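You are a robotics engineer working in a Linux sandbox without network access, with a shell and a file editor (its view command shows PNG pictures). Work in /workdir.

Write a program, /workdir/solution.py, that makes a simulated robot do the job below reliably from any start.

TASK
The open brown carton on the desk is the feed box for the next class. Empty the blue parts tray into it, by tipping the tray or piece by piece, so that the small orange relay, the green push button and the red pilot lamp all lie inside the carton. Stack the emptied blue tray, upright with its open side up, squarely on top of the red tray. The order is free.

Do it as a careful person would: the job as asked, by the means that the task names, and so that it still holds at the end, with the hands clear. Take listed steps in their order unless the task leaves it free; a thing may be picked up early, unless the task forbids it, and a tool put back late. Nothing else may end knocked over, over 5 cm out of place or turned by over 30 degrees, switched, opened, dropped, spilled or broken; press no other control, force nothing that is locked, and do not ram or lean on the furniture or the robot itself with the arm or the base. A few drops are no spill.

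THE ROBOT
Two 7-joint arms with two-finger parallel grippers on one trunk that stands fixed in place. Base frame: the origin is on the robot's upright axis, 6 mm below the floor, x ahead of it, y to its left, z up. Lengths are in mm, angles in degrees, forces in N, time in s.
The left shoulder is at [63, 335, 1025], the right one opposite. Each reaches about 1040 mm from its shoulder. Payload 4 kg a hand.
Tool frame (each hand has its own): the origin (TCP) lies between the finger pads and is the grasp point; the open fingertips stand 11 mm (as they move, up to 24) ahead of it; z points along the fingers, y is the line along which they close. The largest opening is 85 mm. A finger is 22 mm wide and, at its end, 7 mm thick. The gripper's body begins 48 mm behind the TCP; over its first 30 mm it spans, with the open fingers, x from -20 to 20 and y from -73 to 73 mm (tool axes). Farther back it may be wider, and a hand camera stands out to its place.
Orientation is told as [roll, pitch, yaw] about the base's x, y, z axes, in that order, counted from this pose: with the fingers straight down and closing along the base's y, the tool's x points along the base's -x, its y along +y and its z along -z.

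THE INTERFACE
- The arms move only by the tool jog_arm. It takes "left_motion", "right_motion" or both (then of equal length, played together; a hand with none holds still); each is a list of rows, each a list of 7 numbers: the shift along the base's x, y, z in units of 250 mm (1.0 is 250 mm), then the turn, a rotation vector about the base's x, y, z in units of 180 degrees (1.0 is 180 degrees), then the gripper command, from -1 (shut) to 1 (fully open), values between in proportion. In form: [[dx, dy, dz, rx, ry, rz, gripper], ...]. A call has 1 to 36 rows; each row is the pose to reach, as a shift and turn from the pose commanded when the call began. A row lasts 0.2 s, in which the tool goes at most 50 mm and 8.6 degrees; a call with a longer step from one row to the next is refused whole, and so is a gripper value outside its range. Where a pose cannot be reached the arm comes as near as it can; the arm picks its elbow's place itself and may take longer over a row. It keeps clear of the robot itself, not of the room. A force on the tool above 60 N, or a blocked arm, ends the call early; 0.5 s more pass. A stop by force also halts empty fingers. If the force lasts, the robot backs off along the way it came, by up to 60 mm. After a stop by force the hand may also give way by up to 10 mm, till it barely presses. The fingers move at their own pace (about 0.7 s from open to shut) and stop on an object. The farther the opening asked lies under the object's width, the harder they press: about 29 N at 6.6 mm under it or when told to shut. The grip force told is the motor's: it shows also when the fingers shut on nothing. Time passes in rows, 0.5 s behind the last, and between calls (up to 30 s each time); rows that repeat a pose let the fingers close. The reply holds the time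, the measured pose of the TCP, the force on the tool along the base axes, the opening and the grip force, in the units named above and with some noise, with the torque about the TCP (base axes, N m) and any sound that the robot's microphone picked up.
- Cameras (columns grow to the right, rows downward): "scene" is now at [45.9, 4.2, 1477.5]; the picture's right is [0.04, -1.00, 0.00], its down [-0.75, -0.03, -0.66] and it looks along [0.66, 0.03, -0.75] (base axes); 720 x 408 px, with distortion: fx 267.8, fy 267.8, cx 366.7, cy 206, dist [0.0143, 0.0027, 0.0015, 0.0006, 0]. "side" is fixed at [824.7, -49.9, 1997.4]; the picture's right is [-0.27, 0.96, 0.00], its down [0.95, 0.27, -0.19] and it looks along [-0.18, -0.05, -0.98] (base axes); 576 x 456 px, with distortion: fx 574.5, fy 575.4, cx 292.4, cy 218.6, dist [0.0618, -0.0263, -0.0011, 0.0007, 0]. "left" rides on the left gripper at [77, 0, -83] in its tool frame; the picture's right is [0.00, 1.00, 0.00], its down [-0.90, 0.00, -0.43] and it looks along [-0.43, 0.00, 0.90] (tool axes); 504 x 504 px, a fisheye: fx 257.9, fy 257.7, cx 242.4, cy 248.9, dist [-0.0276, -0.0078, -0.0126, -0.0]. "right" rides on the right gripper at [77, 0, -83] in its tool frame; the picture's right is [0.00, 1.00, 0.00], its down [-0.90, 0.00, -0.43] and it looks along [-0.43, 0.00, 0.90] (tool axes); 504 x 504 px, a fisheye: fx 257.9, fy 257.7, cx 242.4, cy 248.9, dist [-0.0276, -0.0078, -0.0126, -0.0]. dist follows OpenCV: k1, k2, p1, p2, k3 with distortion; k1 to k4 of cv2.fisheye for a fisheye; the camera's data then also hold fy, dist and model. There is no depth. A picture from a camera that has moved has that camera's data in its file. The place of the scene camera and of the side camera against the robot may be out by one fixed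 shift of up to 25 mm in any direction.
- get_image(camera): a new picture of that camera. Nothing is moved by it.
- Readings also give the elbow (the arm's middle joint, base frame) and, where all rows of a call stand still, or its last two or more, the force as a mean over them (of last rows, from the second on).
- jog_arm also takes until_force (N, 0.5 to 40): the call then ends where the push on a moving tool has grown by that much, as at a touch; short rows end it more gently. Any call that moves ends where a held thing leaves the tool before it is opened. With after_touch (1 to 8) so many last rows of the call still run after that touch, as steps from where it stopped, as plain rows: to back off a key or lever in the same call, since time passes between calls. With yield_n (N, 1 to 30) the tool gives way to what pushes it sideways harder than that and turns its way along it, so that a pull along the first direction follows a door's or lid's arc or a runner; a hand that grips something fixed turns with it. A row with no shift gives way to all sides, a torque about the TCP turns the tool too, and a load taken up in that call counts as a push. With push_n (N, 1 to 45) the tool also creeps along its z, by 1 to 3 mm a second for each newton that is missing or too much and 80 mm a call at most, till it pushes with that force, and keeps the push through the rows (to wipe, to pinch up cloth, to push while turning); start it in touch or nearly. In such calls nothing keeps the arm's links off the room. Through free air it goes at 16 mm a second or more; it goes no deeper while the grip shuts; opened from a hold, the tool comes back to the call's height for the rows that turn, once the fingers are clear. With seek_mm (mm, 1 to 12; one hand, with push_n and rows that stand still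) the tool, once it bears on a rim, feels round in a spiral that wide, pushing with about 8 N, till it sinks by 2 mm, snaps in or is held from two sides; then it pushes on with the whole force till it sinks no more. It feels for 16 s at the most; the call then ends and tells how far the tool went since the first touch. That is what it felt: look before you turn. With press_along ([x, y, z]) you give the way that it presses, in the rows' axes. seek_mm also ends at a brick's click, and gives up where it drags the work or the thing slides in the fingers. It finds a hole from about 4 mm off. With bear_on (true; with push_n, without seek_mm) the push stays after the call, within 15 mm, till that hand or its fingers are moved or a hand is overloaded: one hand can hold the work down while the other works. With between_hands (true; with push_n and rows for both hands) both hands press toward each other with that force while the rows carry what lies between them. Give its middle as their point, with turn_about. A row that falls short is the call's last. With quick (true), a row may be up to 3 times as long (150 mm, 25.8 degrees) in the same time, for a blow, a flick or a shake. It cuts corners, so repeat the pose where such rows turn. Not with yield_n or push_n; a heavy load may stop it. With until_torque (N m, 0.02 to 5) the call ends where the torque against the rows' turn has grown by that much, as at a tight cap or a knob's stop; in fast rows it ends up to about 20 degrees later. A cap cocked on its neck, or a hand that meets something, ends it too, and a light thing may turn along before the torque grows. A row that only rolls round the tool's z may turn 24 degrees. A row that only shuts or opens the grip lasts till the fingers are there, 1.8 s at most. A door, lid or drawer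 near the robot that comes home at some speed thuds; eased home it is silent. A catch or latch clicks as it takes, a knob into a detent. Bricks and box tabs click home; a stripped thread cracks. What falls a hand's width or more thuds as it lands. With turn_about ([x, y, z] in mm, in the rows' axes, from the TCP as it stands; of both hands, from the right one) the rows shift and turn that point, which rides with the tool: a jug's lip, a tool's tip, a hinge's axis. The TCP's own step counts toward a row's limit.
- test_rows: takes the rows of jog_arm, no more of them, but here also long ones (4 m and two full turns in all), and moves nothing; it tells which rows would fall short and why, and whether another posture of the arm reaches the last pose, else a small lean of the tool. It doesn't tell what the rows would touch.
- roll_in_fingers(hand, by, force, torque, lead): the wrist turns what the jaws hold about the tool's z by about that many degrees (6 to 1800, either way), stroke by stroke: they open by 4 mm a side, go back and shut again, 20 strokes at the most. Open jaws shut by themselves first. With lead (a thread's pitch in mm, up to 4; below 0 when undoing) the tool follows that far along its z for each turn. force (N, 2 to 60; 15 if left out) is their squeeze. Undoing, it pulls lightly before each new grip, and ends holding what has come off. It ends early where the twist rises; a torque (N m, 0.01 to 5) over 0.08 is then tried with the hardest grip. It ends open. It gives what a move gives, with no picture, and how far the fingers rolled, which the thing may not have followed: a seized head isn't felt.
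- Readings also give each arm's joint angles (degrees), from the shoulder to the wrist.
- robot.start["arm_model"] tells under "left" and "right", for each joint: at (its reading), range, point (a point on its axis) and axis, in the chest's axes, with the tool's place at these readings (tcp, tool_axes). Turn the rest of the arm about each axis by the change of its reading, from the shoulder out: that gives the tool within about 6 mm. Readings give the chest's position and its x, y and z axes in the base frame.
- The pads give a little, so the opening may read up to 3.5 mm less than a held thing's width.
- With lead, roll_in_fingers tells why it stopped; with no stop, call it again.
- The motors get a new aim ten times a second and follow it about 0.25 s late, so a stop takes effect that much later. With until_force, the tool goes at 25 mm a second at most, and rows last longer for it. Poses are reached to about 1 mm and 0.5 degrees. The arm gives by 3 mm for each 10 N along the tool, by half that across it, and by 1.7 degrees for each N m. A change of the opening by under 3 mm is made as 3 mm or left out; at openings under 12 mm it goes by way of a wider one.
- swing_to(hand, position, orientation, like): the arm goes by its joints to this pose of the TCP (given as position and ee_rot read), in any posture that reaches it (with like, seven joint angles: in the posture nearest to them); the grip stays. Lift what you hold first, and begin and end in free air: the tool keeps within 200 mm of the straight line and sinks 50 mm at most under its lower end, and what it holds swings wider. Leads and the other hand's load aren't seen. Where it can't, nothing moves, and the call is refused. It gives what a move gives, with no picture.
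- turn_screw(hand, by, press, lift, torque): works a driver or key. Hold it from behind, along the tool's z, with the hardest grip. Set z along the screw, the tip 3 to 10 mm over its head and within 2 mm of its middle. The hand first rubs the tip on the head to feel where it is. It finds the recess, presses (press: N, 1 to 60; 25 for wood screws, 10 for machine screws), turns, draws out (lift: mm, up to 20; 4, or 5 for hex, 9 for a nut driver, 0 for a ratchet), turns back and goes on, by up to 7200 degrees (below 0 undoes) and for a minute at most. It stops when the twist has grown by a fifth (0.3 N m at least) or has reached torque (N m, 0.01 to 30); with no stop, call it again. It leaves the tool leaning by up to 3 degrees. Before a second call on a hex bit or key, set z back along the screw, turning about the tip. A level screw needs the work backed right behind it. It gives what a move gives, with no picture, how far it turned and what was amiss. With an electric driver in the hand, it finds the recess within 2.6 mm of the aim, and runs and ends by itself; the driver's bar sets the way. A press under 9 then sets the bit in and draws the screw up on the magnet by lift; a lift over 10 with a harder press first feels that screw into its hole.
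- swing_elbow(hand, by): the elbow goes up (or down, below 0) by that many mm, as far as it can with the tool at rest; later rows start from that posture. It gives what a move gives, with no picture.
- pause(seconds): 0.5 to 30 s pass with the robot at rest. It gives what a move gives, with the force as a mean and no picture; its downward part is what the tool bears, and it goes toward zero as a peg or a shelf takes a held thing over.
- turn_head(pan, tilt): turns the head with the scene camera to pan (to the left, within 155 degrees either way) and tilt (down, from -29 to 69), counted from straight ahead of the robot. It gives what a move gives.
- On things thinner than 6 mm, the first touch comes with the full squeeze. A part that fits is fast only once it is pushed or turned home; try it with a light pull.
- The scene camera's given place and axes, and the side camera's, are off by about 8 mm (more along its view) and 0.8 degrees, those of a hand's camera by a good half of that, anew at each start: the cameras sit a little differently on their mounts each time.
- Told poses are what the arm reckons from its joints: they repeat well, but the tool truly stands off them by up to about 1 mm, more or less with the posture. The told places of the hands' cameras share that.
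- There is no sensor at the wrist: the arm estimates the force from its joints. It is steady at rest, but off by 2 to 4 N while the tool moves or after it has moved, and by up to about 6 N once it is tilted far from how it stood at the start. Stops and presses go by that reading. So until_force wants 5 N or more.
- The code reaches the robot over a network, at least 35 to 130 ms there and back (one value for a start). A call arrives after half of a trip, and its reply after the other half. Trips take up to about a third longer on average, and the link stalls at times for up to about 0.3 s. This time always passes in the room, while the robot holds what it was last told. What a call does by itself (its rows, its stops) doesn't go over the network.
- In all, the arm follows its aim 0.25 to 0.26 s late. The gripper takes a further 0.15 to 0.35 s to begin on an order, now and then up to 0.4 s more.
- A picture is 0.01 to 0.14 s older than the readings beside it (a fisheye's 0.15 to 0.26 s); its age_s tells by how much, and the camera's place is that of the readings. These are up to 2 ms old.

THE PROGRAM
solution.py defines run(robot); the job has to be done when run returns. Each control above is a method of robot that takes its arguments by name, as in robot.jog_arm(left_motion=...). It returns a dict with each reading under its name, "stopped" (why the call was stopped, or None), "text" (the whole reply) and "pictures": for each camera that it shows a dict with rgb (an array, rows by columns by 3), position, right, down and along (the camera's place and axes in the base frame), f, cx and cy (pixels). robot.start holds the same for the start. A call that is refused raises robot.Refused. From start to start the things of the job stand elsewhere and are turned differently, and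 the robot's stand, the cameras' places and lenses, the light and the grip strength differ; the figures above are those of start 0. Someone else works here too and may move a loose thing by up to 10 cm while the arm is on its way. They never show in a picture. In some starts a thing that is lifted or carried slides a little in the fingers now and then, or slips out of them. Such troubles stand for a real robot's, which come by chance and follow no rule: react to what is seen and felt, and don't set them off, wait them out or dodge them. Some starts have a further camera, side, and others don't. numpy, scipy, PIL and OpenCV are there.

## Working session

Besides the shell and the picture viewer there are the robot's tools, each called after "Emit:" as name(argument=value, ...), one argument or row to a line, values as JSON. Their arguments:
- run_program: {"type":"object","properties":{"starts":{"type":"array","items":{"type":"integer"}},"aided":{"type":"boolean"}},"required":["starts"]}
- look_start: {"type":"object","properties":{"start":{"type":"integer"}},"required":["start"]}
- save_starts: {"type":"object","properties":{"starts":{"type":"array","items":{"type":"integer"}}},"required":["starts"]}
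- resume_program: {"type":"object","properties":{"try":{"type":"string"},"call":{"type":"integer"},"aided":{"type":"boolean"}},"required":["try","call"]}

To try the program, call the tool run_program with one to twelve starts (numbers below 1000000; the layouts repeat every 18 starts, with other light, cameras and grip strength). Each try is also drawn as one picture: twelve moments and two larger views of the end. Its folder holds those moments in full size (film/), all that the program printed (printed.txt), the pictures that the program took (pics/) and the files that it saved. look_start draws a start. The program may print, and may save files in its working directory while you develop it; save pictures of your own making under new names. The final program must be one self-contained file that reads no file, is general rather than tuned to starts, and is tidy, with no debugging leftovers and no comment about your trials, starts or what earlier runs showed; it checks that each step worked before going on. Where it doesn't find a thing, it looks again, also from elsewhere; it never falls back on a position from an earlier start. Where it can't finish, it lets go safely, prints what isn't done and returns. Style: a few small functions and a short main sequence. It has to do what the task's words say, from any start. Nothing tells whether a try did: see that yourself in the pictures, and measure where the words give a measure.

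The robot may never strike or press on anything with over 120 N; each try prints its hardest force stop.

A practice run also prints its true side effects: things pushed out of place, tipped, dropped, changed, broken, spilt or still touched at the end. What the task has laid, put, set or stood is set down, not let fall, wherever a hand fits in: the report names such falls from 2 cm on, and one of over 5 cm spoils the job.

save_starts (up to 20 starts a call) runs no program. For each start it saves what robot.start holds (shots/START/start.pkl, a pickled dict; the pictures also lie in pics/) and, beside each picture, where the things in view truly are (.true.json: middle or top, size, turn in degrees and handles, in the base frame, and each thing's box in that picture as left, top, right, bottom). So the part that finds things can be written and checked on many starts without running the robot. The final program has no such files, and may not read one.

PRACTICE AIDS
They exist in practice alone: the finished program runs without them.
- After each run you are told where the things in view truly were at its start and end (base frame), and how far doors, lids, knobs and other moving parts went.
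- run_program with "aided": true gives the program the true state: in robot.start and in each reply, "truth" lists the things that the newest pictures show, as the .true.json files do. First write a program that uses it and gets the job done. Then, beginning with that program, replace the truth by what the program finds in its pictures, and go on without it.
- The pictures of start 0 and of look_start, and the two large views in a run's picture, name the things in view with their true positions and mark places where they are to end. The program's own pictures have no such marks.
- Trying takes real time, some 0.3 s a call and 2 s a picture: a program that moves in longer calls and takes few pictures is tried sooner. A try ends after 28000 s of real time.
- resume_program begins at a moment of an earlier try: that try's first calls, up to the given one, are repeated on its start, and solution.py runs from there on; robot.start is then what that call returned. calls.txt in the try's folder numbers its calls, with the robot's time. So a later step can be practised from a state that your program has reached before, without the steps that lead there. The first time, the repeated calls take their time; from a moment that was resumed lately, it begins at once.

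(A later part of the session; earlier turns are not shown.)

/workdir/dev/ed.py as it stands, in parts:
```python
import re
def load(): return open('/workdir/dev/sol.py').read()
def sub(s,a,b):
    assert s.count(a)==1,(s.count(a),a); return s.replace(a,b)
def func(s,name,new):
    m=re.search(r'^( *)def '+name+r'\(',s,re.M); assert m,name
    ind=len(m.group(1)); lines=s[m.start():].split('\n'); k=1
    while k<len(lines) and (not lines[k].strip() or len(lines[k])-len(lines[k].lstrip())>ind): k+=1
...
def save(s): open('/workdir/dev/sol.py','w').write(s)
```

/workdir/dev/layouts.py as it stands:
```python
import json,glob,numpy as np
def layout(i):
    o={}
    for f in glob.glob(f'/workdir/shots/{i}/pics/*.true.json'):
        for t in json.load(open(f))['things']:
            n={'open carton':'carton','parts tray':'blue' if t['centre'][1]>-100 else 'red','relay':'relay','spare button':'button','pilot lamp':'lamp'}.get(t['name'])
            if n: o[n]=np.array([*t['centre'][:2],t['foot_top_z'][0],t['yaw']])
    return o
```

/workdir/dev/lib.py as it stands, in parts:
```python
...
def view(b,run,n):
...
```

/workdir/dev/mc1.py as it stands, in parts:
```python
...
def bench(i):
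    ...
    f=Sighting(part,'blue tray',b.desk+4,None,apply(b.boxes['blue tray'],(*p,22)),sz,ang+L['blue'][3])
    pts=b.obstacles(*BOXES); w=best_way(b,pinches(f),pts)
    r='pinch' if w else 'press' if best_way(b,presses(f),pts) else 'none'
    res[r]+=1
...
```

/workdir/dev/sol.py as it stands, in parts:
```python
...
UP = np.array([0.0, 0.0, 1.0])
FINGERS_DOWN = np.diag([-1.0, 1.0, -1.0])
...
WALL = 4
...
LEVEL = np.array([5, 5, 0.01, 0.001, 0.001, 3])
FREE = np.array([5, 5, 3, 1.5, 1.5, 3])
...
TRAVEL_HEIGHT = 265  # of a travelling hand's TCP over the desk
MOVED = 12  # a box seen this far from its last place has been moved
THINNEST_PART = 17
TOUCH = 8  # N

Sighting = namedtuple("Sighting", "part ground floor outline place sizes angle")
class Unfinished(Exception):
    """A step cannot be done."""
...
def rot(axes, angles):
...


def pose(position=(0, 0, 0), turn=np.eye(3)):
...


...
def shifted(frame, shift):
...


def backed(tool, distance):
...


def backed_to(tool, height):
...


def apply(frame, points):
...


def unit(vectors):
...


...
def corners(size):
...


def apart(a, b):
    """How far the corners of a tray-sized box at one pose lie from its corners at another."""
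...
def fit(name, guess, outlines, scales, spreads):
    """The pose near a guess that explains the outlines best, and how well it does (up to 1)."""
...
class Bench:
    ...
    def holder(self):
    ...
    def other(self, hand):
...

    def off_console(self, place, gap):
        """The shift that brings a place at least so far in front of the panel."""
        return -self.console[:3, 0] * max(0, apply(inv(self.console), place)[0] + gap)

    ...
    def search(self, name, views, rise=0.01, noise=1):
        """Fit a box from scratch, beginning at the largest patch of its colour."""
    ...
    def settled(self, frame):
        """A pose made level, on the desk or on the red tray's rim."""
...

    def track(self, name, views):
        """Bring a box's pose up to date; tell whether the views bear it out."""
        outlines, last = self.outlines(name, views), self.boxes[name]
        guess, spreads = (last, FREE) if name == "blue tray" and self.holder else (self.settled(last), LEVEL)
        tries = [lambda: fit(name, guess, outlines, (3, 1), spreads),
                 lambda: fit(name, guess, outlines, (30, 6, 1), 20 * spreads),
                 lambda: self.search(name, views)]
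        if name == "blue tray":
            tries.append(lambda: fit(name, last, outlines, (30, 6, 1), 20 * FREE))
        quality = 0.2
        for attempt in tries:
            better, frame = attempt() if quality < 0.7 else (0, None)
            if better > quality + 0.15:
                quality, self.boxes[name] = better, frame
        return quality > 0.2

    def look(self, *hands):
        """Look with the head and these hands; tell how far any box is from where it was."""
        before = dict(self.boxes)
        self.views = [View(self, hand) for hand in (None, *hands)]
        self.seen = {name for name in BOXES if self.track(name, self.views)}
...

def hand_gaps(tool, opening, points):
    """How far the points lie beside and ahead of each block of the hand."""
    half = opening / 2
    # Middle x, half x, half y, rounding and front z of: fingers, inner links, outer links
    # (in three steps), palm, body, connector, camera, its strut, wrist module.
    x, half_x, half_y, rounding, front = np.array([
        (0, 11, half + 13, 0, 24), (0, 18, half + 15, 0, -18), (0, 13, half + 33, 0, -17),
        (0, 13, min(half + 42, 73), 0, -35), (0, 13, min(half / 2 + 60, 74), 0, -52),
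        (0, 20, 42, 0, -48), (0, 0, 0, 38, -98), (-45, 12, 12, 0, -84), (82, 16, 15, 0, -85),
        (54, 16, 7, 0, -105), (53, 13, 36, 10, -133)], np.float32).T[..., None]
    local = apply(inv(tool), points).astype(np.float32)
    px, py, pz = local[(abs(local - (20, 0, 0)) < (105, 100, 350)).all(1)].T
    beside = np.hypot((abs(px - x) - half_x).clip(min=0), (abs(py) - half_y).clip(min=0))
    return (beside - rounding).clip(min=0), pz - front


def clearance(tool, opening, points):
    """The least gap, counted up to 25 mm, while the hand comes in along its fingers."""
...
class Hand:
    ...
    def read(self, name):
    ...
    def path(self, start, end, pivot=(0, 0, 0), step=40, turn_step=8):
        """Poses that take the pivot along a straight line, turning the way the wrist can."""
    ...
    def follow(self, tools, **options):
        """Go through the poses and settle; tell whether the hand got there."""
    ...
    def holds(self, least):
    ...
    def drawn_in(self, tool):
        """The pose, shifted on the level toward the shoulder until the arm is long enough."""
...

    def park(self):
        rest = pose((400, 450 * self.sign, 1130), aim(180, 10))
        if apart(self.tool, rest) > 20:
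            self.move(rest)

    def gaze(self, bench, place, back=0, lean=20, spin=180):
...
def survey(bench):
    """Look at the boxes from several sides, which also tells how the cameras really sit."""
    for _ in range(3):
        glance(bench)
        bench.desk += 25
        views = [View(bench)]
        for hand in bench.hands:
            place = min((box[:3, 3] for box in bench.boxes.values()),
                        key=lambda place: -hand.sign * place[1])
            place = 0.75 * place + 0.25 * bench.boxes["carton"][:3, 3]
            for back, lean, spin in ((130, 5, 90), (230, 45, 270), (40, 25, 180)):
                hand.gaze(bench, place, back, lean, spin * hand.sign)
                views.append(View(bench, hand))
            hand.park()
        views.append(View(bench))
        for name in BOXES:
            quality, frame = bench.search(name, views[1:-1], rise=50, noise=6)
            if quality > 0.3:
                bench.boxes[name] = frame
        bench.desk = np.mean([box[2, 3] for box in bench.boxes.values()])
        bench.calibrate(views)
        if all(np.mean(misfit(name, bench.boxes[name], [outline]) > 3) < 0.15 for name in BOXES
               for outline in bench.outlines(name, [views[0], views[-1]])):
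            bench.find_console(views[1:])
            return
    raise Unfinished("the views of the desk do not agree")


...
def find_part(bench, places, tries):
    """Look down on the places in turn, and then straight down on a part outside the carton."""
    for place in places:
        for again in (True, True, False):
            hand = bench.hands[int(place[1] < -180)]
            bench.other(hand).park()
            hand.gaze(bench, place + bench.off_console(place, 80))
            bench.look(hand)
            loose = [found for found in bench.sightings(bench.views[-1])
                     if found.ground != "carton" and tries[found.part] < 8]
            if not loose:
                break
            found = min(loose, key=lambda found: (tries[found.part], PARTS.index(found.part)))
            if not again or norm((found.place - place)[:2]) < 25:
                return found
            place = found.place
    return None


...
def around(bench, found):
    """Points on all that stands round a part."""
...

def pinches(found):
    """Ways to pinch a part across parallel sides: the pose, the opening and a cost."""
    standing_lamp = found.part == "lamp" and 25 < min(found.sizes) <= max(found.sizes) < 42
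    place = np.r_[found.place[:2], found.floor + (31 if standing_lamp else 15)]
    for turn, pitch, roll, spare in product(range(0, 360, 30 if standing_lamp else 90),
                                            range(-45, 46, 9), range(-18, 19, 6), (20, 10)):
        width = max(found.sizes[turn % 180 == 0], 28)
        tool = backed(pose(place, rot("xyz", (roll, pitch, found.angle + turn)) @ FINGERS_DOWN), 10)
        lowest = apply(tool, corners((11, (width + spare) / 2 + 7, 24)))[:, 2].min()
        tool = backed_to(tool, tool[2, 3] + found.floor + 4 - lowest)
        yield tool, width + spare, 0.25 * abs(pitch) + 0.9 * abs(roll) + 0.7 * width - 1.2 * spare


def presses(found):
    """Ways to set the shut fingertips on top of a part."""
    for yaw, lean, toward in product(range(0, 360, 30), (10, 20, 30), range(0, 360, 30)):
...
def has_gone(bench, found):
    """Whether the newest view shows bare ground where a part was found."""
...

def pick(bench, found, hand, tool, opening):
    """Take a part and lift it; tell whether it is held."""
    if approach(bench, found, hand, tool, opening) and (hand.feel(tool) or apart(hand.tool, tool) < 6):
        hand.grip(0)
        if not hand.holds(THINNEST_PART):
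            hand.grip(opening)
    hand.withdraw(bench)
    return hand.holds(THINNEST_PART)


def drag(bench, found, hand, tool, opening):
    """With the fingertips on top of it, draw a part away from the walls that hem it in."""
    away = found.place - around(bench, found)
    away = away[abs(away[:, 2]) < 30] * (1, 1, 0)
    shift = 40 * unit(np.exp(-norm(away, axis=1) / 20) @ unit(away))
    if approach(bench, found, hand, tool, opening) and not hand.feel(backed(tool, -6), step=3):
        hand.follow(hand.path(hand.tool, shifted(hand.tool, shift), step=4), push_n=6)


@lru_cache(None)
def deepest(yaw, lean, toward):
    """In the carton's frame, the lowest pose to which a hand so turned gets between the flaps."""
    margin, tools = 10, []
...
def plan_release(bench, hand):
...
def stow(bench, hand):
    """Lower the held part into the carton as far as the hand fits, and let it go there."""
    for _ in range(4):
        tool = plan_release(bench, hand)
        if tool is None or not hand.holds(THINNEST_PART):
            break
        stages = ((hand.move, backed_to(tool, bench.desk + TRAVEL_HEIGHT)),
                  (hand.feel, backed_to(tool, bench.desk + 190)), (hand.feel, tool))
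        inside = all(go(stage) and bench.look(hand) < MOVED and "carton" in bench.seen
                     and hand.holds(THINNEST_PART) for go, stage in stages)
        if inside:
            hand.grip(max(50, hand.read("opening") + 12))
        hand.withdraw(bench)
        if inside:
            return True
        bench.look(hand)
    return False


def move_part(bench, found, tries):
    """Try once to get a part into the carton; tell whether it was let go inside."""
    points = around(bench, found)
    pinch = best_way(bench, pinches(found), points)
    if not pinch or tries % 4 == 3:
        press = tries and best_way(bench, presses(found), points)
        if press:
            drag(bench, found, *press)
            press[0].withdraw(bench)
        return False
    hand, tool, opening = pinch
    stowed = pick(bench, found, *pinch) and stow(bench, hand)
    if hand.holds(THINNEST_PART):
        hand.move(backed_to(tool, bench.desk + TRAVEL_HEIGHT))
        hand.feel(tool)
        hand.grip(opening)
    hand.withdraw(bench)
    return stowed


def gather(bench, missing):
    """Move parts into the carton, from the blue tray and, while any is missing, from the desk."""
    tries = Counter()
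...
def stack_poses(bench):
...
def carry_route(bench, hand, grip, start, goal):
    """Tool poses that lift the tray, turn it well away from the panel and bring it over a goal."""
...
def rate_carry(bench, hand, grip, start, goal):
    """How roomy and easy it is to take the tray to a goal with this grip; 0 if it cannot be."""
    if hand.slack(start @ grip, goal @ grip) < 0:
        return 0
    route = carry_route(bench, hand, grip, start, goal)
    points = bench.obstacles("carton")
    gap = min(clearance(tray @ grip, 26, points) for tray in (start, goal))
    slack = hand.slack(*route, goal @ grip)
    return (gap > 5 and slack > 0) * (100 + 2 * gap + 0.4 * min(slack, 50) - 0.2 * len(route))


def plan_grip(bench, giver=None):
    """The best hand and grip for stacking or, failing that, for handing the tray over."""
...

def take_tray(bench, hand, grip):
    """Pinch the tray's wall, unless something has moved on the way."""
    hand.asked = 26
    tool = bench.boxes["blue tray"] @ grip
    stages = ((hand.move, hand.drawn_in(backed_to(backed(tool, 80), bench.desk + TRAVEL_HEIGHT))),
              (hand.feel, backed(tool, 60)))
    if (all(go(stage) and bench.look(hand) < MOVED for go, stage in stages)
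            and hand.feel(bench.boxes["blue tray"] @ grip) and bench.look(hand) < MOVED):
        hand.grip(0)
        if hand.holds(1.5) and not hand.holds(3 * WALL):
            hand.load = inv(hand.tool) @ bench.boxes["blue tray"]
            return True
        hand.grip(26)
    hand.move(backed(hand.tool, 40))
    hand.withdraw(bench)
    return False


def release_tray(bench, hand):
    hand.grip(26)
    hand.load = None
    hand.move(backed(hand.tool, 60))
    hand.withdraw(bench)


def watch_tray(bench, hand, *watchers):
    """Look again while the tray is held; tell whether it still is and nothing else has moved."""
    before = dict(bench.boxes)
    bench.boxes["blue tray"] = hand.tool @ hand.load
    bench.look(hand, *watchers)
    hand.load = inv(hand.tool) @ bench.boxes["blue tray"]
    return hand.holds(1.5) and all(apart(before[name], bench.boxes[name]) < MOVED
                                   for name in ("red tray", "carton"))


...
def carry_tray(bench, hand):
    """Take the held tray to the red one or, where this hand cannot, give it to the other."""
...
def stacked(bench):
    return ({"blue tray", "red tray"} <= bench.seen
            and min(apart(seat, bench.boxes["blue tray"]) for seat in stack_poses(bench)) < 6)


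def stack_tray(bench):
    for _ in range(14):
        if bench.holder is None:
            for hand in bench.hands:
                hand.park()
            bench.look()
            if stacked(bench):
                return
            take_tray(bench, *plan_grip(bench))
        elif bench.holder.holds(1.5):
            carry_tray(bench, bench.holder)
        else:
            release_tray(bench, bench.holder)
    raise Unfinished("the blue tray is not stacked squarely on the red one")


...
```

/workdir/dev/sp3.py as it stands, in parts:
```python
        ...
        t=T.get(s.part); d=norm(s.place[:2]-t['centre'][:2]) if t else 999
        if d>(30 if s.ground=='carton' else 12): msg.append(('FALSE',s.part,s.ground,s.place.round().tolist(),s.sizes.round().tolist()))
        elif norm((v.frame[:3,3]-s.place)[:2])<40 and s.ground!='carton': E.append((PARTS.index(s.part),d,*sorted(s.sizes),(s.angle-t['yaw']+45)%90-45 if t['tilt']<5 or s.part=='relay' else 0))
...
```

```bash
cd /workdir/runs/012_start7; awk '/^find_part.*button/{f=1} f' log.txt | grep -v '^  look' | cut -c1-150 | head -150
```

```text
find_part -> S(button blue tray [637.6 313.2] [32. 28.] 89) 0s
best_way -> [left (637.6 313.2 846.8|0.0 0.0 88.7) 48.28] 0s
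   #55 t128 L approach/move [637.8, 313.2, 1079.7] o 48.4 q [-2, 40, -8, 43, 5, 98, 87]
   #58 t131 L approach/move [637.7, 313.5, 987.5] o 48.4 q [-3, 40, -9, 60, 6, 81, 86]
   #61 t136 L approach/feel [636.9, 312.9, 900.9] o 48.4 q [-2, 43, -7, 70, 6, 67, 86]
has_gone S(button blue tray [637.6 313.2] [32. 28.] 89) -> False 0s
   #64 t140 L pick/feel [638.1, 313.1, 846.8] o 48.4 q [-2, 47, -7, 73, 6, 60, 86]
   #65 t142 L pick/grip [638.2, 313.2, 847.3] o 30.0 q [-2, 47, -7, 73, 6, 60, 86]
   #66 t144 L pick/withdraw [637.8, 312.7, 989.7] o 0.0 q [-2, 40, -8, 60, 6, 81, 86] STOP stopped in row 7 (left hand): the held thing left the tool;
pick S(button blue tray [637.6 313.2] [32. 28.] 89) left (637.6 313.2 846.8|0.0 0.0 88.7) 48.28 -> False 1s
   #68 t147 L move_part/withdraw [638.2, 312.7, 1080.2] o 0.0 q [-2, 40, -8, 43, 6, 97, 87]
   #69 t151 L gaze/move [594.5, 313.2, 1079.9] o 85.2 q [7, 16, 8, 84, -3, 60, 2]
      TRUE spare button 683.0 292.0 841.0 -105.0 0
   #72 t154 L gaze/move [601.7, 230.0, 1079.4] o 85.2 q [13, 18, 4, 81, -2, 60, 1]
find_part -> S(relay blue tray [644.2 222.7] [32. 39.] 4) 1s
best_way -> [left (644.2 222.7 846.8|0.0 0.0 93.9) 52.35] 0s
   #75 t158 L approach/move [643.8, 223.3, 1079.7] o 52.0 q [7, 43, -10, 38, 7, 100, 73]
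   #78 t161 L approach/move [644.2, 222.3, 986.9] o 52.0 q [6, 43, -11, 55, 7, 83, 72]
   #81 t166 L approach/feel [644.2, 222.8, 901.4] o 52.0 q [5, 46, -10, 65, 8, 70, 71]
has_gone S(relay blue tray [644.2 222.7] [32. 39.] 4) -> False 0s
   #84 t170 L pick/feel [644.6, 223.0, 847.1] o 52.0 q [6, 49, -8, 69, 7, 63, 71]
   #85 t172 L pick/grip [644.8, 222.7, 847.5] o 26.8 q [7, 49, -8, 69, 7, 63, 71]
   #86 t175 L pick/withdraw [644.4, 221.3, 1079.7] o 26.8 q [8, 43, -8, 37, 6, 100, 73]
pick S(relay blue tray [644.2 222.7] [32. 39.] 4) left (644.2 222.7 846.8|0.0 0.0 93.9) 52.35 -> True 1s
plan_release left -> (677.9 -32.9 935.1|-0.0 -16.0 -75.5) 0s
   #87 t182 L stow/move [667.4, 7.2, 1079.3] o 26.8 q [24, 53, 13, 19, -24, 99, -128]
      TRUE relay 669.0 1.0 1060.0 -165.0 105
   #90 t187 L stow/feel [672.8, -13.2, 1004.8] o 26.8 q [27, 52, 13, 35, -23, 84, -124]
      TRUE relay 675.0 -20.0 986.0 -166.0 105
   #93 t192 L stow/feel [678.3, -33.1, 935.4] o 26.8 q [29, 55, 12, 41, -24, 75, -123]
      TRUE relay 680.0 -40.0 916.0 -166.0 105
   #96 t194 L stow/grip [678.4, -33.1, 935.5] o 49.7 q [29, 56, 12, 40, -24, 76, -123]
   #97 t197 L stow/withdraw [667.8, 7.3, 1079.7] o 49.7 q [24, 53, 12, 18, -24, 100, -128]
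stow left -> True 1s
   #98 t199 L move_part/withdraw [667.8, 7.3, 1079.7] o 49.7 q [24, 53, 12, 18, -24, 100, -128]
   #99 t203 L gaze/move [594.1, 314.4, 1079.8] o 85.2 q [1, 16, 0, 84, 0, 59, 1]
      TRUE relay 695.0 -82.0 838.0 -148.0 0
      TRUE pilot lamp 675.0 -31.0 843.0 -130.0 0
   #102 t205 L gaze/move [640.2, 293.9, 1079.8] o 85.2 q [3, 23, -1, 74, 0, 63, 0]
find_part -> S(button blue tray [682.4 291.8] [29. 32.] 75) 1s
best_way -> [left (680.2 292.4 848.2|0.0 9.0 165.3) 49.28] 0s
   #105 t208 L approach/move [643.8, 302.0, 1079.8] o 49.1 q [0, 32, -3, 57, 0, 82, 12]
   #108 t210 L approach/move [659.7, 297.5, 986.4] o 49.1 q [0, 36, -3, 68, 0, 67, 12]
   #111 t216 L approach/feel [672.0, 294.7, 902.8] o 49.1 q [1, 42, -3, 73, 0, 56, 12]
      TRUE spare button 699.0 222.0 841.0 -102.0 0
has_gone S(button blue tray [682.4 291.8] [29. 32.] 75) -> True 0s
   #114 t219 L pick/withdraw [644.0, 300.7, 1079.8] o 49.1 q [0, 32, -3, 57, 0, 82, 12]
pick S(button blue tray [682.4 291.8] [29. 32.] 75) left (680.2 292.4 848.2|0.0 9.0 165.3) 49.28 -> False 1s
   #115 t221 L move_part/withdraw [644.0, 300.7, 1079.9] o 49.1 q [0, 32, -3, 57, 0, 82, 12]
   #116 t223 L gaze/move [593.4, 312.9, 1079.2] o 85.2 q [1, 16, -1, 84, 0, 59, 0]
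   #119 t225 L gaze/move [658.8, 224.2, 1080.5] o 85.2 q [8, 27, -3, 68, 2, 65, -1]
find_part -> S(button blue tray [699.1 222.8] [28. 31.] 80) 1s
best_way -> [left (685.1 234.2 855.5|18.0 36.0 169.7) 48.32] 0s
   #122 t228 L approach/move [540.3, 352.0, 1079.4] o 48.4 q [-49, 12, -30, 103, -37, 52, 56]
   #125 t231 L approach/move [616.5, 290.6, 962.9] o 48.4 q [-34, 28, -31, 106, -35, 26, 54]
   #128 t236 L approach/feel [657.7, 256.8, 898.4] o 48.4 q [-26, 38, -30, 103, -34, 16, 54]
has_gone S(button blue tray [699.1 222.8] [28. 31.] 80) -> False 0s
   #131 t240 L pick/feel [685.2, 234.0, 855.4] o 48.4 q [-23, 46, -30, 100, -34, 11, 54]
   #132 t242 L pick/grip [686.2, 234.7, 859.3] o 32.0 q [-23, 46, -30, 100, -34, 11, 54]
   #133 t245 L pick/withdraw [558.7, 335.9, 1048.7] o 0.0 q [-48, 16, -33, 105, -35, 44, 55] STOP stopped in row 11 (left hand): the held thing left t
pick S(button blue tray [699.1 222.8] [28. 31.] 80) left (685.1 234.2 855.5|18.0 36.0 169.7) 48.32 -> False 1s
   #135 t248 L move_part/withdraw [539.0, 352.1, 1079.4] o 0.0 q [-52, 12, -32, 103, -36, 52, 56]
   #136 t250 L gaze/move [594.4, 311.9, 1080.6] o 84.8 q [-10, 17, -16, 84, 7, 59, -5]
      TRUE spare button 584.0 209.0 835.0 -150.0 90
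      TRUE parts tray 637.0 311.0 851.0 94.0 0
   #139 t253 L gaze/move [539.6, 220.7, 1079.4] o 84.8 q [-4, 12, -20, 91, 6, 58, -5]
find_part -> S(button blue tray [582.8 210.8] [50. 37.] 87) 1s
best_way -> None 0s
best_way -> [left (582.8 219.0 859.3|20.0 0.0 180.0) 0] 0s
   #142 t256 L approach/move [582.2, 299.1, 1079.7] o 0.0 q [-18, 32, -18, 62, -11, 88, 3]
   #145 t258 L approach/move [582.8, 266.8, 991.1] o 0.0 q [-15, 34, -18, 75, -11, 72, 4]
   #148 t264 L approach/feel [582.9, 238.2, 910.8] o 0.0 q [-12, 38, -17, 83, -11, 60, 3]
has_gone S(button blue tray [582.8 210.8] [50. 37.] 87) -> False 0s
   #151 t268 L drag/feel [583.9, 223.4, 873.0] o 0.0 q [-10, 41, -17, 86, -11, 54, 3] STOP stopped in row 17 (left hand): the force on the tool change
   #153 t273 L move_part/drag [603.5, 255.9, 872.6] o 0.0 q [-13, 44, -17, 81, -10, 57, 6]
drag S(button blue tray [582.8 210.8] [50. 37.] 87) left (582.8 219.0 859.3|20.0 0.0 180.0) 0 -> None 1s
   #154 t276 L move_part/withdraw [601.8, 332.4, 1074.9] o 0.0 q [-19, 36, -16, 56, -10, 92, 6]
   #155 t278 L gaze/move [591.0, 310.3, 1080.0] o 85.2 q [-7, 17, -13, 84, 5, 59, -4]
      TRUE spare button 603.0 243.0 835.0 -155.0 90
   #158 t280 L gaze/move [560.0, 252.3, 1079.5] o 85.2 q [-3, 14, -16, 89, 5, 58, -4]
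find_part -> S(button blue tray [603.7 246.4] [46. 32.] 81) 1s
best_way -> [left (604.9 254.2 857.9|18.0 0.0 171.3) 65.74] 0s
   #161 t283 L approach/move [615.4, 325.4, 1080.1] o 66.4 q [-15, 40, -15, 47, -8, 98, 11]
   #164 t285 L approach/move [610.7, 297.2, 991.1] o 66.4 q [-14, 40, -16, 64, -8, 81, 12]
   #167 t291 L approach/feel [607.8, 270.3, 909.7] o 66.4 q [-12, 43, -16, 73, -8, 68, 12]
has_gone S(button blue tray [603.7 246.4] [46. 32.] 81) -> False 0s
   #170 t294 L pick/feel [604.7, 254.7, 858.1] o 66.4 q [-10, 46, -15, 78, -8, 60, 12]
   #171 t297 L pick/grip [608.4, 256.2, 870.7] o 0.0 q [-10, 45, -15, 77, -8, 61, 12] STOP stopped in row 3 (left hand): the held thing left the tool;
   #173 t300 L pick/grip [609.0, 256.1, 870.1] o 65.7 q [-10, 45, -15, 77, -8, 61, 12]
   #174 t303 L pick/withdraw [615.8, 323.6, 1079.7] o 65.7 q [-15, 39, -14, 48, -9, 97, 11]
pick S(button blue tray [603.7 246.4] [46. 32.] 81) left (604.9 254.2 857.9|18.0 0.0 171.3) 65.74 -> False 1s
   #175 t305 L move_part/withdraw [615.8, 323.5, 1079.8] o 65.7 q [-15, 39, -14, 48, -9, 97, 11]
   #176 t307 L gaze/move [594.2, 310.4, 1080.3] o 85.2 q [-6, 17, -10, 84, 4, 59, -3]
      TRUE spare button 604.0 220.0 835.0 82.0 90
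   #179 t310 L gaze/move [560.4, 231.1, 1079.6] o 85.2 q [0, 14, -14, 88, 5, 58, -4]
find_part -> S(button blue tray [604.2 223. ] [46. 32.] 79) 1s
best_way -> [left (598.0 232.7 858.1|18.0 18.0 169.1) 55.77] 0s
   #182 t312 L approach/move [541.6, 319.6, 1080.2] o 56.4 q [-30, 18, -23, 86, -18, 68, 28]
   #185 t315 L approach/move [565.7, 283.1, 984.0] o 56.4 q [-25, 25, -23, 95, -16, 51, 27]
   #188 t320 L approach/feel [585.2, 252.5, 908.1] o 56.4 q [-19, 33, -22, 99, -16, 38, 27]
has_gone S(button blue tray [604.2 223. ] [46. 32.] 79) -> False 0s
   #191 t324 L pick/feel [598.4, 233.1, 858.5] o 56.4 q [-16, 38, -22, 99, -15, 31, 26]
   #192 t326 L pick/grip [598.5, 232.5, 859.5] o 45.2 q [-16, 38, -21, 99, -15, 32, 26]
   #193 t327 L pick/withdraw [578.5, 263.6, 936.2] o 16.8 q [-21, 30, -22, 97, -16, 43, 27] STOP stopped in row 4 (left hand): the held thing left the
pick S(button blue tray [604.2 223. ] [46. 32.] 79) left (598.0 232.7 858.1|18.0 18.0 169.1) 55.77 -> False 1s
   #195 t331 L move_part/withdraw [543.1, 320.0, 1079.7] o 0.0 q [-30, 18, -22, 86, -18, 69, 28]
   #196 t333 L gaze/move [593.6, 310.5, 1079.9] o 85.2 q [-9, 17, -15, 84, 6, 59, -5]
      TRUE spare button 602.0 228.0 835.0 -148.0 90
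   #199 t336 L gaze/move [559.1, 237.3, 1079.6] o 85.2 q [-4, 14, -18, 88, 6, 59, -5]
find_part -> S(button blue tray [602.3 230.6] [47. 34.] 74) 1s
best_way -> [left (600.7 239.9 859.4|18.0 9.0 163.9) 67.34] 0s
   #202 t339 L approach/move [586.8, 319.7, 1079.6] o 67.2 q [-22, 30, -20, 65, -10, 84, 22]
   #205 t341 L approach/move [592.8, 287.0, 991.0] o 67.2 q [-19, 33, -20, 77, -10, 69, 22]
   #208 t346 L approach/feel [597.6, 258.5, 911.4] o 67.2 q [-16, 38, -20, 84, -9, 57, 23]
has_gone S(button blue tray [602.3 230.6] [47. 34.] 74) -> False 0s
   #211 t350 L pick/feel [600.2, 239.8, 859.5] o 67.2 q [-14, 43, -21, 86, -8, 49, 22]
   #212 t352 L pick/grip [600.7, 239.4, 860.3] o 44.9 q [-14, 43, -21, 87, -8, 49, 21]
   #213 t354 L pick/withdraw [595.6, 272.2, 948.7] o 19.2 q [-18, 36, -21, 80, -9, 62, 22] STOP stopped in row 5 (left hand): the held thing left the 
pick S(button blue tray [602.3 230.6] [47. 34.] 74) left (600.7 239.9 859.4|18.0 9.0 163.9) 67.34 -> False 1s
   #215 t358 L move_part/withdraw [587.5, 319.2, 1079.9] o 0.0 q [-22, 31, -21, 64, -10, 85, 22]
   #216 t360 L gaze/move [593.5, 310.7, 1080.6] o 84.8 q [-8, 17, -14, 84, 5, 59, -4]
      TRUE spare button 593.0 242.0 835.0 -156.0 90
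   #219 t362 L gaze/move [550.4, 250.6, 1078.7] o 84.8 q [-4, 12, -17, 90, 6, 58, -5]
find_part -> S(button blue tray [594.4 245.1] [46. 34.] 65) 1s
best_way -> [left (597.8 252.2 858.0|18.0 0.0 154.6) 66.48] 0s
best_way -> [left (596.5 248.7 860.4|10.0 0.0 150.0) 0] 0s
   #222 t366 L approach/move [616.2, 282.5, 1079.9] o 0.0 q [-7, 42, -19, 42, 3, 102, 23]
   #225 t368 L approach/move [608.1, 269.4, 998.8] o 0.0 q [-7, 40, -19, 60, 3, 86, 22]
   #228 t374 L approach/feel [601.6, 257.0, 914.3] o 0.0 q [-7, 43, -19, 71, 4, 72, 22]
has_gone S(button blue tray [594.4 245.1] [46. 34.] 65) -> False 0s
   #231 t378 L drag/feel [597.0, 250.5, 873.9] o 0.0 q [-7, 45, -20, 75, 5, 66, 20] STOP stopped in row 18 (left hand): the force on the tool changed 
   #233 t383 L move_part/drag [631.3, 269.6, 873.7] o 0.0 q [-8, 49, -19, 66, 5, 70, 23]
drag S(button blue tray [594.4 245.1] [46. 34.] 65) left (596.5 248.7 860.4|10.0 0.0 150.0) 0 -> None 1s
   #234 t386 L move_part/withdraw [648.6, 303.2, 1075.0] o 0.0 q [-6, 48, -18, 29, 4, 108, 25]
   #235 t388 L gaze/move [592.7, 311.7, 1080.3] o 85.2 q [-8, 17, -13, 84, 5, 60, -4]
      TRUE spare button 627.0 260.0 835.0 -145.0 90
   #238 t391 L gaze/move [631.3, 151.0, 1079.3] o 85.2 q [7, 27, -17, 70, 10, 64, -6]
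   #241 t393 L gaze/move [597.8, 143.7, 1079.7] o 85.2 q [7, 22, -18, 77, 9, 62, -7]
   #244 t396 L gaze/move [583.4, 301.4, 1080.3] o 85.2 q [-6, 16, -12, 86, 4, 59, -3]
   #247 t399 L gaze/move [612.8, -17.5, 1079.6] o 85.2 q [22, 35, -21, 56, 15, 70, -8]
   #250 t402 L gaze/move [786.3, 161.1, 1079.3] o 85.2 q [11, 54, -14, 18, 13, 88, -2]
   #253 t405 L gaze/move [803.5, 314.1, 1079.9] o 85.2 q [-1, 54, -13, 18, 12, 88, -2]
   #256 t408 L gaze/move [742.4, 29.3, 1079.6] o 85.2 q [22, 55, -14, 16, 13, 89, -2]
   #259 t413 L gaze/move [574.0, 457.9, 1080.1] o 85.2 q [-20, 16, -8, 84, 3, 60, -2]
   #262 t415 L park/move [400.0, 450.0, 1129.8] o 85.2 q [-29, -1, -6, 93, -4, 78, 24]
   #263 t418 R gaze/move [618.1, -218.4, 1079.8] o 85.2 q [16, 21, 8, 78, -4, 61, 3]
   #266 t422 R park/move [399.8, -449.9, 1129.7] o 85.2 q [-3, -1, 19, 93, -4, 79, 23]
   #267 t426 L gaze/move [793.2, 474.6, 1080.1] o 85.2 q [-12, 56, -6, 13, 5, 91, 0]
   #270 t430 L park/move [400.4, 449.7, 1129.8] o 85.2 q [-30, 0, -7, 92, -4, 79, 23]
   #271 t434 R gaze/move [798.0, -209.7, 1079.9] o 85.2 q [11, 55, 12, 16, -11, 89, 2]
```

```bash
cd /workdir/runs/012_start3; grep -E '^  (mounts|console)' log.txt; sed -n '/#135 /,/#200 /p' log.txt | grep -E 'look|TRUE|^[a-z]' | cut -c1-220 | head -40; cd ../012_start13;  awk '/^stacked/{f=1} f' log.txt | head -14 | cut -c1-220
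```

```text
  mounts (-17.0 -0.6 -0.2|-0.3 -0.8 0.2) (0.1 2.3 6.1|-0.2 0.3 -0.4) (1.9 -4.7 -1.3|-0.3 -0.3 0.4)
  console (991.1 -117.3 813.1|0.0 0.0 -6.8) 998
stacked -> False 0s
plan_grip -> [right (-128.0 -7.1 60.3|0.0 36.0 90.0)] 0s
   #153 t282 R take_tray/move [618.7, 46.2, 1084.1] o 26.4 q [44, 30, 1, 70, 26, 54, -49]
  look [v79 v80] 1.21 b(748.4 187.0 819.2|-0.0 0.0 94.7) 537/1.00/0.00 c(732.7 -132.6 819.2|0.0 0.0 2.4) 431/0.94/0.00 r(777.2 -433.1 819.2|0.0 0.0 81.1) 335/0.75/0.00
   #156 t291 R take_tray/feel [722.5, 55.6, 939.6] o 26.4 q [39, 48, 3, 63, 26, 40, -48]
   #157 t293 R take_tray/feel [731.1, 56.1, 928.0] o 26.4 q [38, 50, 3, 62, 26, 40, -48]
  look [v81 v82] 1022.51 b(748.9 185.7 819.2|-0.0 0.0 95.0) 399/0.92/0.00 c(732.9 -132.8 819.2|-0.0 0.0 2.2) 254/0.78/0.00 r(749.6 575.1 819.2|-0.0 0.0 91.2) 97/0.41/0.06
   #160 t295 R take_tray/move [708.0, 54.5, 960.5] o 26.4 q [40, 45, 3, 65, 26, 42, -48]
   #161 t298 R take_tray/withdraw [618.9, 46.9, 1084.0] o 26.4 q [45, 30, 2, 70, 25, 53, -48]
take_tray right (-128.0 -7.1 60.3|0.0 36.0 90.0) -> False 1s
   #162 t302 R park/move [399.3, -449.6, 1129.8] o 26.4 q [0, -2, 22, 93, -3, 78, 23]
  look [v83] 1005.37 b(748.6 186.4 819.2|-0.0 0.0 95.0) 272/1.00/0.00 c(732.8 -133.3 819.2|0.0 0.0 2.2) 243/0.96/0.00 r(777.5 -432.8 819.2|0.0 -0.0 81.0) 234/0.96/0.00
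stacked -> False 0s
plan_grip -> [right (-128.0 -7.1 60.3|0.0 36.0 90.0)] 0s
```

```bash
cd /workdir/runs/012_start3; sed -n '/#147 /,/#195 /p' log.txt | grep -E 'look|TRUE|^[a-z]' | cut -c1-220 | head -30; grep -B8 '#147 ' log.txt | grep -E 'look|TRUE' | cut -c1-220
```

```text
set_on_red right (674.8 -550.4 883.1|-0.0 0.0 -32.7) -> None 2s
      TRUE parts tray 676.0 -549.0 920.0 -31.0 0
  look [v79] 9.04 b(678.0 -550.8 883.1|-0.0 -0.0 -31.4) 169/0.98/0.00 c(762.5 -251.9 813.1|-0.0 0.0 -25.0) 229/0.94/0.00 r(673.6 -550.1 813.1|-0.0 0.0 147.0) 81/0.89/0.00
stacked -> False 0s
plan_grip -> [right (3.7 88.0 58.6|0.0 18.0 180.0)] 0s
  look [v80 v81] 5.45 b(677.6 -549.5 883.1|-0.0 -0.0 -31.1) 335/0.97/0.00 c(762.0 -251.6 813.1|-0.0 -0.0 -24.6) 417/0.94/0.00 r(671.7 -551.2 813.1|-0.0 0.0 145.8) 81/0.93/0.00
  look [v82 v83] 2.32 b(678.2 -549.6 883.1|-0.0 -0.0 -31.2) 347/0.89/0.00 c(762.7 -250.5 813.1|-0.0 -0.0 -24.2) 328/0.98/0.00 r(670.8 -551.8 813.1|-0.0 0.0 145.4) 81/0.96/0.00
  look [v84 v85] 1.38 b(678.1 -549.6 883.1|-0.0 0.0 -31.2) 283/0.87/0.00 c(762.5 -250.5 813.1|-0.0 0.0 -24.1) 312/0.98/0.00 r(670.4 -552.3 813.1|-0.0 0.0 145.1) 81/0.96/0.00
take_tray right (3.7 88.0 58.6|0.0 18.0 180.0) -> True 1s
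      TRUE parts tray 676.0 -549.0 998.0 -31.0 1
      TRUE parts tray 676.0 -549.0 1000.0 -31.0 0
  look [v86 v87] 5.24 b(677.5 -548.0 964.5|0.6 -0.5 -31.3) 255/0.75/0.00 c(761.1 -251.0 813.1|-0.0 0.0 -24.5) 346/0.95/0.00 r(672.2 -550.4 813.1|-0.0 0.0 146.1) 123/0.97/0.01
      TRUE parts tray 670.0 -553.0 998.0 -35.0 0
  look [v88 v89 v90] 13.40 b(671.2 -552.0 962.5|0.4 0.6 -34.8) 319/0.75/0.02 c(762.8 -250.9 813.1|-0.0 0.0 -24.1) 430/0.91/0.00 r(678.3 -549.2 813.1|-0.0 0.0 148.8) 315/0.87/0.04
set_on_red right (670.4 -552.3 883.1|0.0 -0.0 -34.9) -> None 1s
  look [v91 v92] 9.10 b(671.0 -551.7 962.6|0.7 0.2 -34.7) 234/0.70/0.01 c(762.7 -250.7 813.1|-0.0 0.0 -24.1) 336/0.98/0.00 r(674.0 -549.9 813.1|-0.0 0.0 147.0) 122/0.91/0.02
      TRUE parts tray 677.0 -550.0 999.0 -31.0 1
  look [v93 v94 v95] 8.27 b(678.2 -549.7 964.4|-0.3 0.5 -31.2) 337/0.78/0.01 c(762.7 -251.0 813.1|-0.0 0.0 -24.0) 434/0.91/0.00 r(677.8 -549.5 813.1|0.0 -0.0 148.7) 311/0.88/0.04
      TRUE parts tray 677.0 -550.0 997.0 -31.0 1
  look [v96 v97 v98] 1.09 b(677.7 -550.1 962.2|-0.1 0.1 -31.3) 329/0.78/0.01 c(762.4 -251.0 813.1|-0.0 0.0 -24.1) 435/0.92/0.00 r(678.1 -549.5 813.1|0.0 0.0 148.8) 298/0.88/0.04
      TRUE parts tray 677.0 -549.0 939.0 -31.0 1
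      TRUE parts tray 677.0 -549.0 938.0 -31.0 1
  look [v99 v100 v101] 1.53 b(678.0 -549.5 902.9|-0.4 -0.1 -31.3) 390/0.83/0.00 c(762.5 -251.0 813.1|-0.0 0.0 -24.1) 422/0.93/0.00 r(677.5 -549.3 813.1|-0.0 -0.0 148.8) 160/0.84/0.07
      TRUE parts tray 676.0 -549.0 924.0 -31.0 0
      TRUE parts tray 676.0 -549.0 925.0 -31.0 0
  look [v102 v103 v104] 0.47 b(677.5 -549.5 889.1|0.1 -0.1 -31.2) 396/0.88/0.00 c(762.5 -250.8 813.1|-0.0 0.0 -24.0) 423/0.92/0.00 r(677.8 -549.5 813.1|-0.0 -0.0 148.7) 214/0.87/0.05
  look [v70 v71 v72] 0.83 b(677.4 -549.0 963.3|0.0 0.1 -31.1) 362/0.85/0.01 c(762.6 -251.5 813.1|-0.0 -0.0 -24.4) 495/0.92/0.00 r(677.6 -549.0 813.1|-0.0 0.0 148.8) 327/0.87/0.03
      TRUE parts tray 676.0 -549.0 938.0 -32.0 1
  look [v73 v74 v75] 0.91 b(676.7 -548.9 903.2|-0.2 -0.1 -31.6) 351/0.87/0.01 c(762.5 -251.3 813.1|-0.0 -0.0 -24.3) 493/0.94/0.00 r(677.4 -549.1 813.1|-0.0 -0.0 148.9) 247/0.84/0.04
      TRUE parts tray 677.0 -550.0 924.0 -31.0 1
  look [v76 v77 v78] 0.73 b(677.9 -549.5 888.3|-0.2 0.1 -31.1) 401/0.89/0.00 c(762.6 -251.1 813.1|-0.0 -0.0 -24.2) 490/0.95/0.00 r(677.4 -549.1 813.1|-0.0 -0.0 148.9) 236/0.83/0.04
```

```bash
cd /workdir/dev; cp sol.py sol_v3.py; cat > e1.py <<'EOF'
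from ed import *
s=load()
s=func(s,'track','''
    def track(self, name, views):
        """Bring a box's pose up to date; tell whether the views bear it out."""
        outlines, last = self.outlines(name, views), self.boxes[name]
        held = name == "blue tray" and self.holder
        guess, spreads = (last, FREE) if held else (self.settled(last), LEVEL)
        attempts = [(0.35, lambda: fit(name, guess, outlines, (3, 1), spreads)),
                    (0.45, lambda: fit(name, guess, outlines, (30, 6, 1), 20 * spreads)),
                    (0.55, lambda: self.search(name, views))]
        if name == "blue tray":
            attempts.append((0.45, lambda: fit(name, last, outlines, (30, 6, 1), 20 * FREE)))
        quality, best = 0, last
        for least, attempt in attempts:
            better, frame = attempt() if quality < 0.7 else (0, None)
            if better > max(least, quality + 0.15):
                quality, best = better, frame
        close_view = any(view.camera != "scene" for view, _ in outlines)
        self.boxes[name] = best if close_view or apart(best, last) > MOVED else last
        return quality > 0
''')
s=func(s,'withdraw','''
    def rise(self, bench, tool):
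        """Poses from this one to the height for travel: straight up, as far as the arm goes."""
        top = shifted(tool, max(0, bench.desk + TRAVEL_HEIGHT - tool[2, 3]) * UP)
        return [self.drawn_in(step) for step in [tool] + self.path(tool, top, step=25)]

    def withdraw(self, bench, back=STAND_OFF):
        """Back off along the fingers and rise."""
        clear = backed_to(self.tool, min(backed(self.tool, back)[2, 3], bench.desk + TRAVEL_HEIGHT))
        self.move(*self.rise(bench, clear))
''')
s=func(s,'move','''
    def move(self, *tools, step=40, **options):
        """Go to each pose in turn on a straight line."""
        legs = zip((self.tool, *tools), tools)
        return self.follow([tool for leg in legs for tool in self.path(*leg, step=step)], **options)
''')
s=func(s,'feel','''
    def feel(self, *tools, step=5):
        """Move slowly and stop at a touch."""
        return self.move(*tools, step=step, until_force=TOUCH)
''')
s=sub(s,'''MOVED = 12 ''','''STAND_OFF = 55  # so far from its goal the hand has a last look
MOVED = 12 ''')
s=func(s,'pinches','''
def pinches(found):
    """Ways to pinch a part across parallel sides: the pose, the opening and a cost."""
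    standing_lamp = found.part == "lamp" and 25 < min(found.sizes) <= max(found.sizes) < 42
    place = np.r_[found.place[:2], found.floor + (31 if standing_lamp else 15)]
    for turn, pitch, roll, spare in product(range(0, 360, 30 if standing_lamp else 90),
                                            range(-45, 46, 9), range(-18, 19, 6), (20, 10)):
        width = max(found.sizes[turn % 180 == 0], 28)
        opening = width + spare
        tool = backed(pose(place, rot("xyz", (roll, pitch, found.angle + turn)) @ FINGERS_DOWN), 10)
        lowest = apply(tool, corners((11, opening / 2 + 7, tip_length(opening))))[:, 2].min()
        tool = backed_to(tool, tool[2, 3] + found.floor + 4.5 - lowest)
        if norm(tool[:3, 3] - place) < tip_length(width) - 1:
            yield tool, opening, 0.25 * abs(pitch) + 0.9 * abs(roll) + width - 1.2 * spare
''')
s=sub(s,'''def hand_gaps(''','''def tip_length(opening):
    """How far the fingertips stand ahead of the TCP."""
    return 24 - 13 * (opening / 85) ** 2


def hand_gaps(''')
s=func(s,'best_way','''
def best_way(bench, hands, ways, points):
    """The hand, pose and opening of the way that has most room and is within reach, if any."""
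    plans = []
    for (tool, opening, cost), hand in product(ways, hands):
        slack = hand.slack(tool, shifted(backed(tool, STAND_OFF), 30 * UP))
        gap = clearance(tool, opening, points) if slack > 0 else 0
        if gap > 2:
            merit = 2 * min(gap, 14) + 0.2 * min(slack, 15) - cost + 15 * (hand.side == "left")
            plans.append((merit, hand, tool, opening))
    for _, hand, tool, opening in sorted(plans, key=lambda plan: -plan[0]):
        if all(hand.slack(step) > -4 and clearance(step, opening, points) > 2
               for step in hand.rise(bench, backed(tool, STAND_OFF))):
            return hand, tool, opening
    return None
''')
s=func(s,'approach','''
def approach(bench, hand, tool, opening):
    """Come down to just short of a pose; tell whether the boxes are still where they were."""
    hand.asked = min(opening, 85)
    *lower, top = hand.rise(bench, backed(tool, STAND_OFF))
    return (hand.move(top) and bench.look(hand) < MOVED
            and hand.feel(top, *lower[::-1], step=9) and bench.look(hand) < MOVED)
''')
s=func(s,'pick','''
def pick(bench, found, hand, tool, opening):
    """Take a part and lift it; tell whether it is held."""
    bench.other(hand).park()
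    if (approach(bench, hand, tool, opening) and not has_gone(bench, found)
            and (hand.feel(tool) or apart(hand.tool, tool) < 6)):
        hand.grip(0)
        if not hand.holds(THINNEST_PART):
            hand.grip(opening)
    hand.withdraw(bench)
    return hand.holds(THINNEST_PART)
''')
s=func(s,'drag','''
def drag(bench, found, hand, tool, opening):
    """With the fingertips on top of it, draw a part away from the walls that hem it in."""
    away = found.place - around(bench, found)
    away = away[abs(away[:, 2]) < 30] * (1, 1, 0)
    shift = 50 * unit(np.exp(-norm(away, axis=1) / 20) @ unit(away))
    bench.other(hand).park()
    if (approach(bench, hand, tool, opening) and not has_gone(bench, found)
            and not hand.feel(backed(tool, -6), step=3)):
        hand.move(shifted(hand.tool, shift), step=4, push_n=6)
    hand.withdraw(bench)
''')
s=sub(s,'''            hand.grip(max(50, hand.read("opening") + 12))
        hand.withdraw(bench)
''','''            hand.grip(max(50, hand.read("opening") + 12))
        hand.withdraw(bench, back=400)
''')
s=func(s,'move_part','''
def move_part(bench, found, tries):
    """Try once to get a part into the carton; tell whether it was let go inside."""
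    points = around(bench, found)
    carriers = [hand for hand in bench.hands if plan_release(bench, hand) is not None]
    pinch = best_way(bench, carriers, pinches(found), points)
    if not pinch or tries % 4 == 3:
        press = tries and best_way(bench, bench.hands, presses(found), points)
        if press:
            drag(bench, found, *press)
        return False
    hand, tool, opening = pinch
    try:
        return pick(bench, found, *pinch) and stow(bench, hand)
    finally:
        if hand.holds(THINNEST_PART):
            way = hand.rise(bench, backed(tool, STAND_OFF))[::-1]
            hand.move(way[0])
            hand.feel(*way, tool)
            hand.grip(opening)
            hand.withdraw(bench)
''')
s=sub(s,'tries[found.part] < 8','tries[found.part] < 16')
s=func(s,'take_tray','''
def take_tray(bench, hand, grip):
    """Pinch the tray's wall, unless something has moved on the way."""
    if (approach(bench, hand, bench.boxes["blue tray"] @ grip, WALL_OPENING)
            and hand.feel(bench.boxes["blue tray"] @ grip) and bench.look(hand) < MOVED):
        hand.grip(0)
        if hand.holds(WALL / 2) and not hand.holds(3 * WALL):
            hand.load = inv(hand.tool) @ bench.boxes["blue tray"]
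            return True
        hand.grip(WALL_OPENING)
    hand.withdraw(bench)
    return False
''')
s=func(s,'release_tray','''
def release_tray(bench, hand):
    bench.boxes["blue tray"] = hand.tool @ hand.load
    hand.grip(WALL_OPENING)
    hand.load = None
    hand.withdraw(bench)
''')
s=sub(s,'THINNEST_PART = 17\n','THINNEST_PART = 17\nWALL_OPENING = 26  # of the fingers, to go over a tray\'s wall\n')
s=sub(s,'clearance(tray @ grip, 26, points)','clearance(tray @ grip, WALL_OPENING, points)')
s=sub(s,'return hand.holds(1.5) and all','return hand.holds(WALL / 2) and all')
s=sub(s,'''            release_tray(bench, hand)
    watcher.park()''','''            release_tray(bench, hand)
            bench.look(hand, watcher)
    watcher.park()''')
s=sub(s,'for seat in stack_poses(bench)) < 6)','for seat in stack_poses(bench)) < 8)')
s=func(s,'stack_tray','''
def put_back(bench, hand, home):
    """Set the tray down where it was taken, if it is still in the fingers, and open them."""
    grip = inv(hand.load)
    if hand.holds(WALL / 2):
        goal = max([home, *stack_poses(bench)], key=lambda goal: min(0, hand.slack(goal @ grip)))
        hand.feel(*carry_route(bench, hand, grip, hand.tool @ hand.load, goal), step=30)
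        hand.feel(shifted(hand.tool, ((goal @ grip - hand.tool)[2, 3] - 5) * UP))
    release_tray(bench, hand)


def stack_tray(bench):
    for tries_left in range(16, -1, -1):
        bench.park()
        bench.look()
        if stacked(bench):
            return
        home = bench.boxes["blue tray"]
        if tries_left and take_tray(bench, *plan_grip(bench)):
            try:
                for _ in range(7):
                    if bench.holder and bench.holder.holds(WALL / 2):
                        carry_tray(bench, bench.holder)
            finally:
                if bench.holder:
                    put_back(bench, bench.holder, home)
    raise Unfinished("the blue tray does not come to sit squarely on the red one")
''')
s=sub(s,'''    def off_console(''','''    def park(self):
        for hand in self.hands:
            hand.park()

    def off_console(''')
s=sub(s,'''        for hand in bench.hands:
            hand.park()
        survey(bench)''','''        bench.park()
        survey(bench)''')
save(s)
EOF
python e1.py; sed -i 's/best_way(b,pinches/best_way(b,[h for h in b.hands if plan_release(b,h) is not None],pinches/; s/best_way(b,presses/best_way(b,b.hands,presses/' mc1.py; sed -i 's/s.sizes.round()/np.round(s.sizes)/' sp3.py; nproc; time python mc1.py
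```

```text
2
0 lamp (32, 32) 115 [45.  0.] press
1 lamp (49, 31) 3 [19.  0.] press
3 button (44, 34) 168 [18.  0.] press
4 relay (39, 32) 154 [ 0. 26.] press
12 button (36, 30) 87 [0. 0.] press
16 lamp (49, 31) 15 [13. 17.] press
17 button (36, 30) 43 [2. 0.] press
1 relay (39, 32) 143 [31.  0.] press
2 lamp (32, 32) 73 [24.  0.] press
4 button (36, 30) 36 [ 0. 42.] press
5 button (44, 34) 19 [67.  0.] press
7 lamp (32, 32) 77 [76.  0.] press
12 lamp (32, 32) 167 [0. 0.] press
13 lamp (49, 31) 155 [0. 0.] press
14 button (36, 30) 27 [0. 0.] press
16 relay (39, 32) 144 [ 0. 25.] press
17 lamp (32, 32) 97 [94.  0.] press
2 button (44, 34) 136 [96.  0.] press
3 relay (39, 32) 12 [12.  0.] press
11 button (36, 30) 107 [10.  5.] press
12 button (44, 34) 73 [0. 0.] press
16 button (36, 30) 170 [3. 4.] none
0 relay (39, 32) 88 [ 0. 19.] press
5 relay (39, 32) 173 [ 0. 24.] press
10 relay (39, 32) 94 [0. 0.] press
11 lamp (32, 32) 103 [ 0. 21.] press
17 lamp (49, 31) 131 [ 0. 43.] press
Counter({'pinch': 45, 'press': 26, 'none': 1}) 0.8333012229866452
real	1m1.109s
user	1m0.266s
sys	0m0.205s
```

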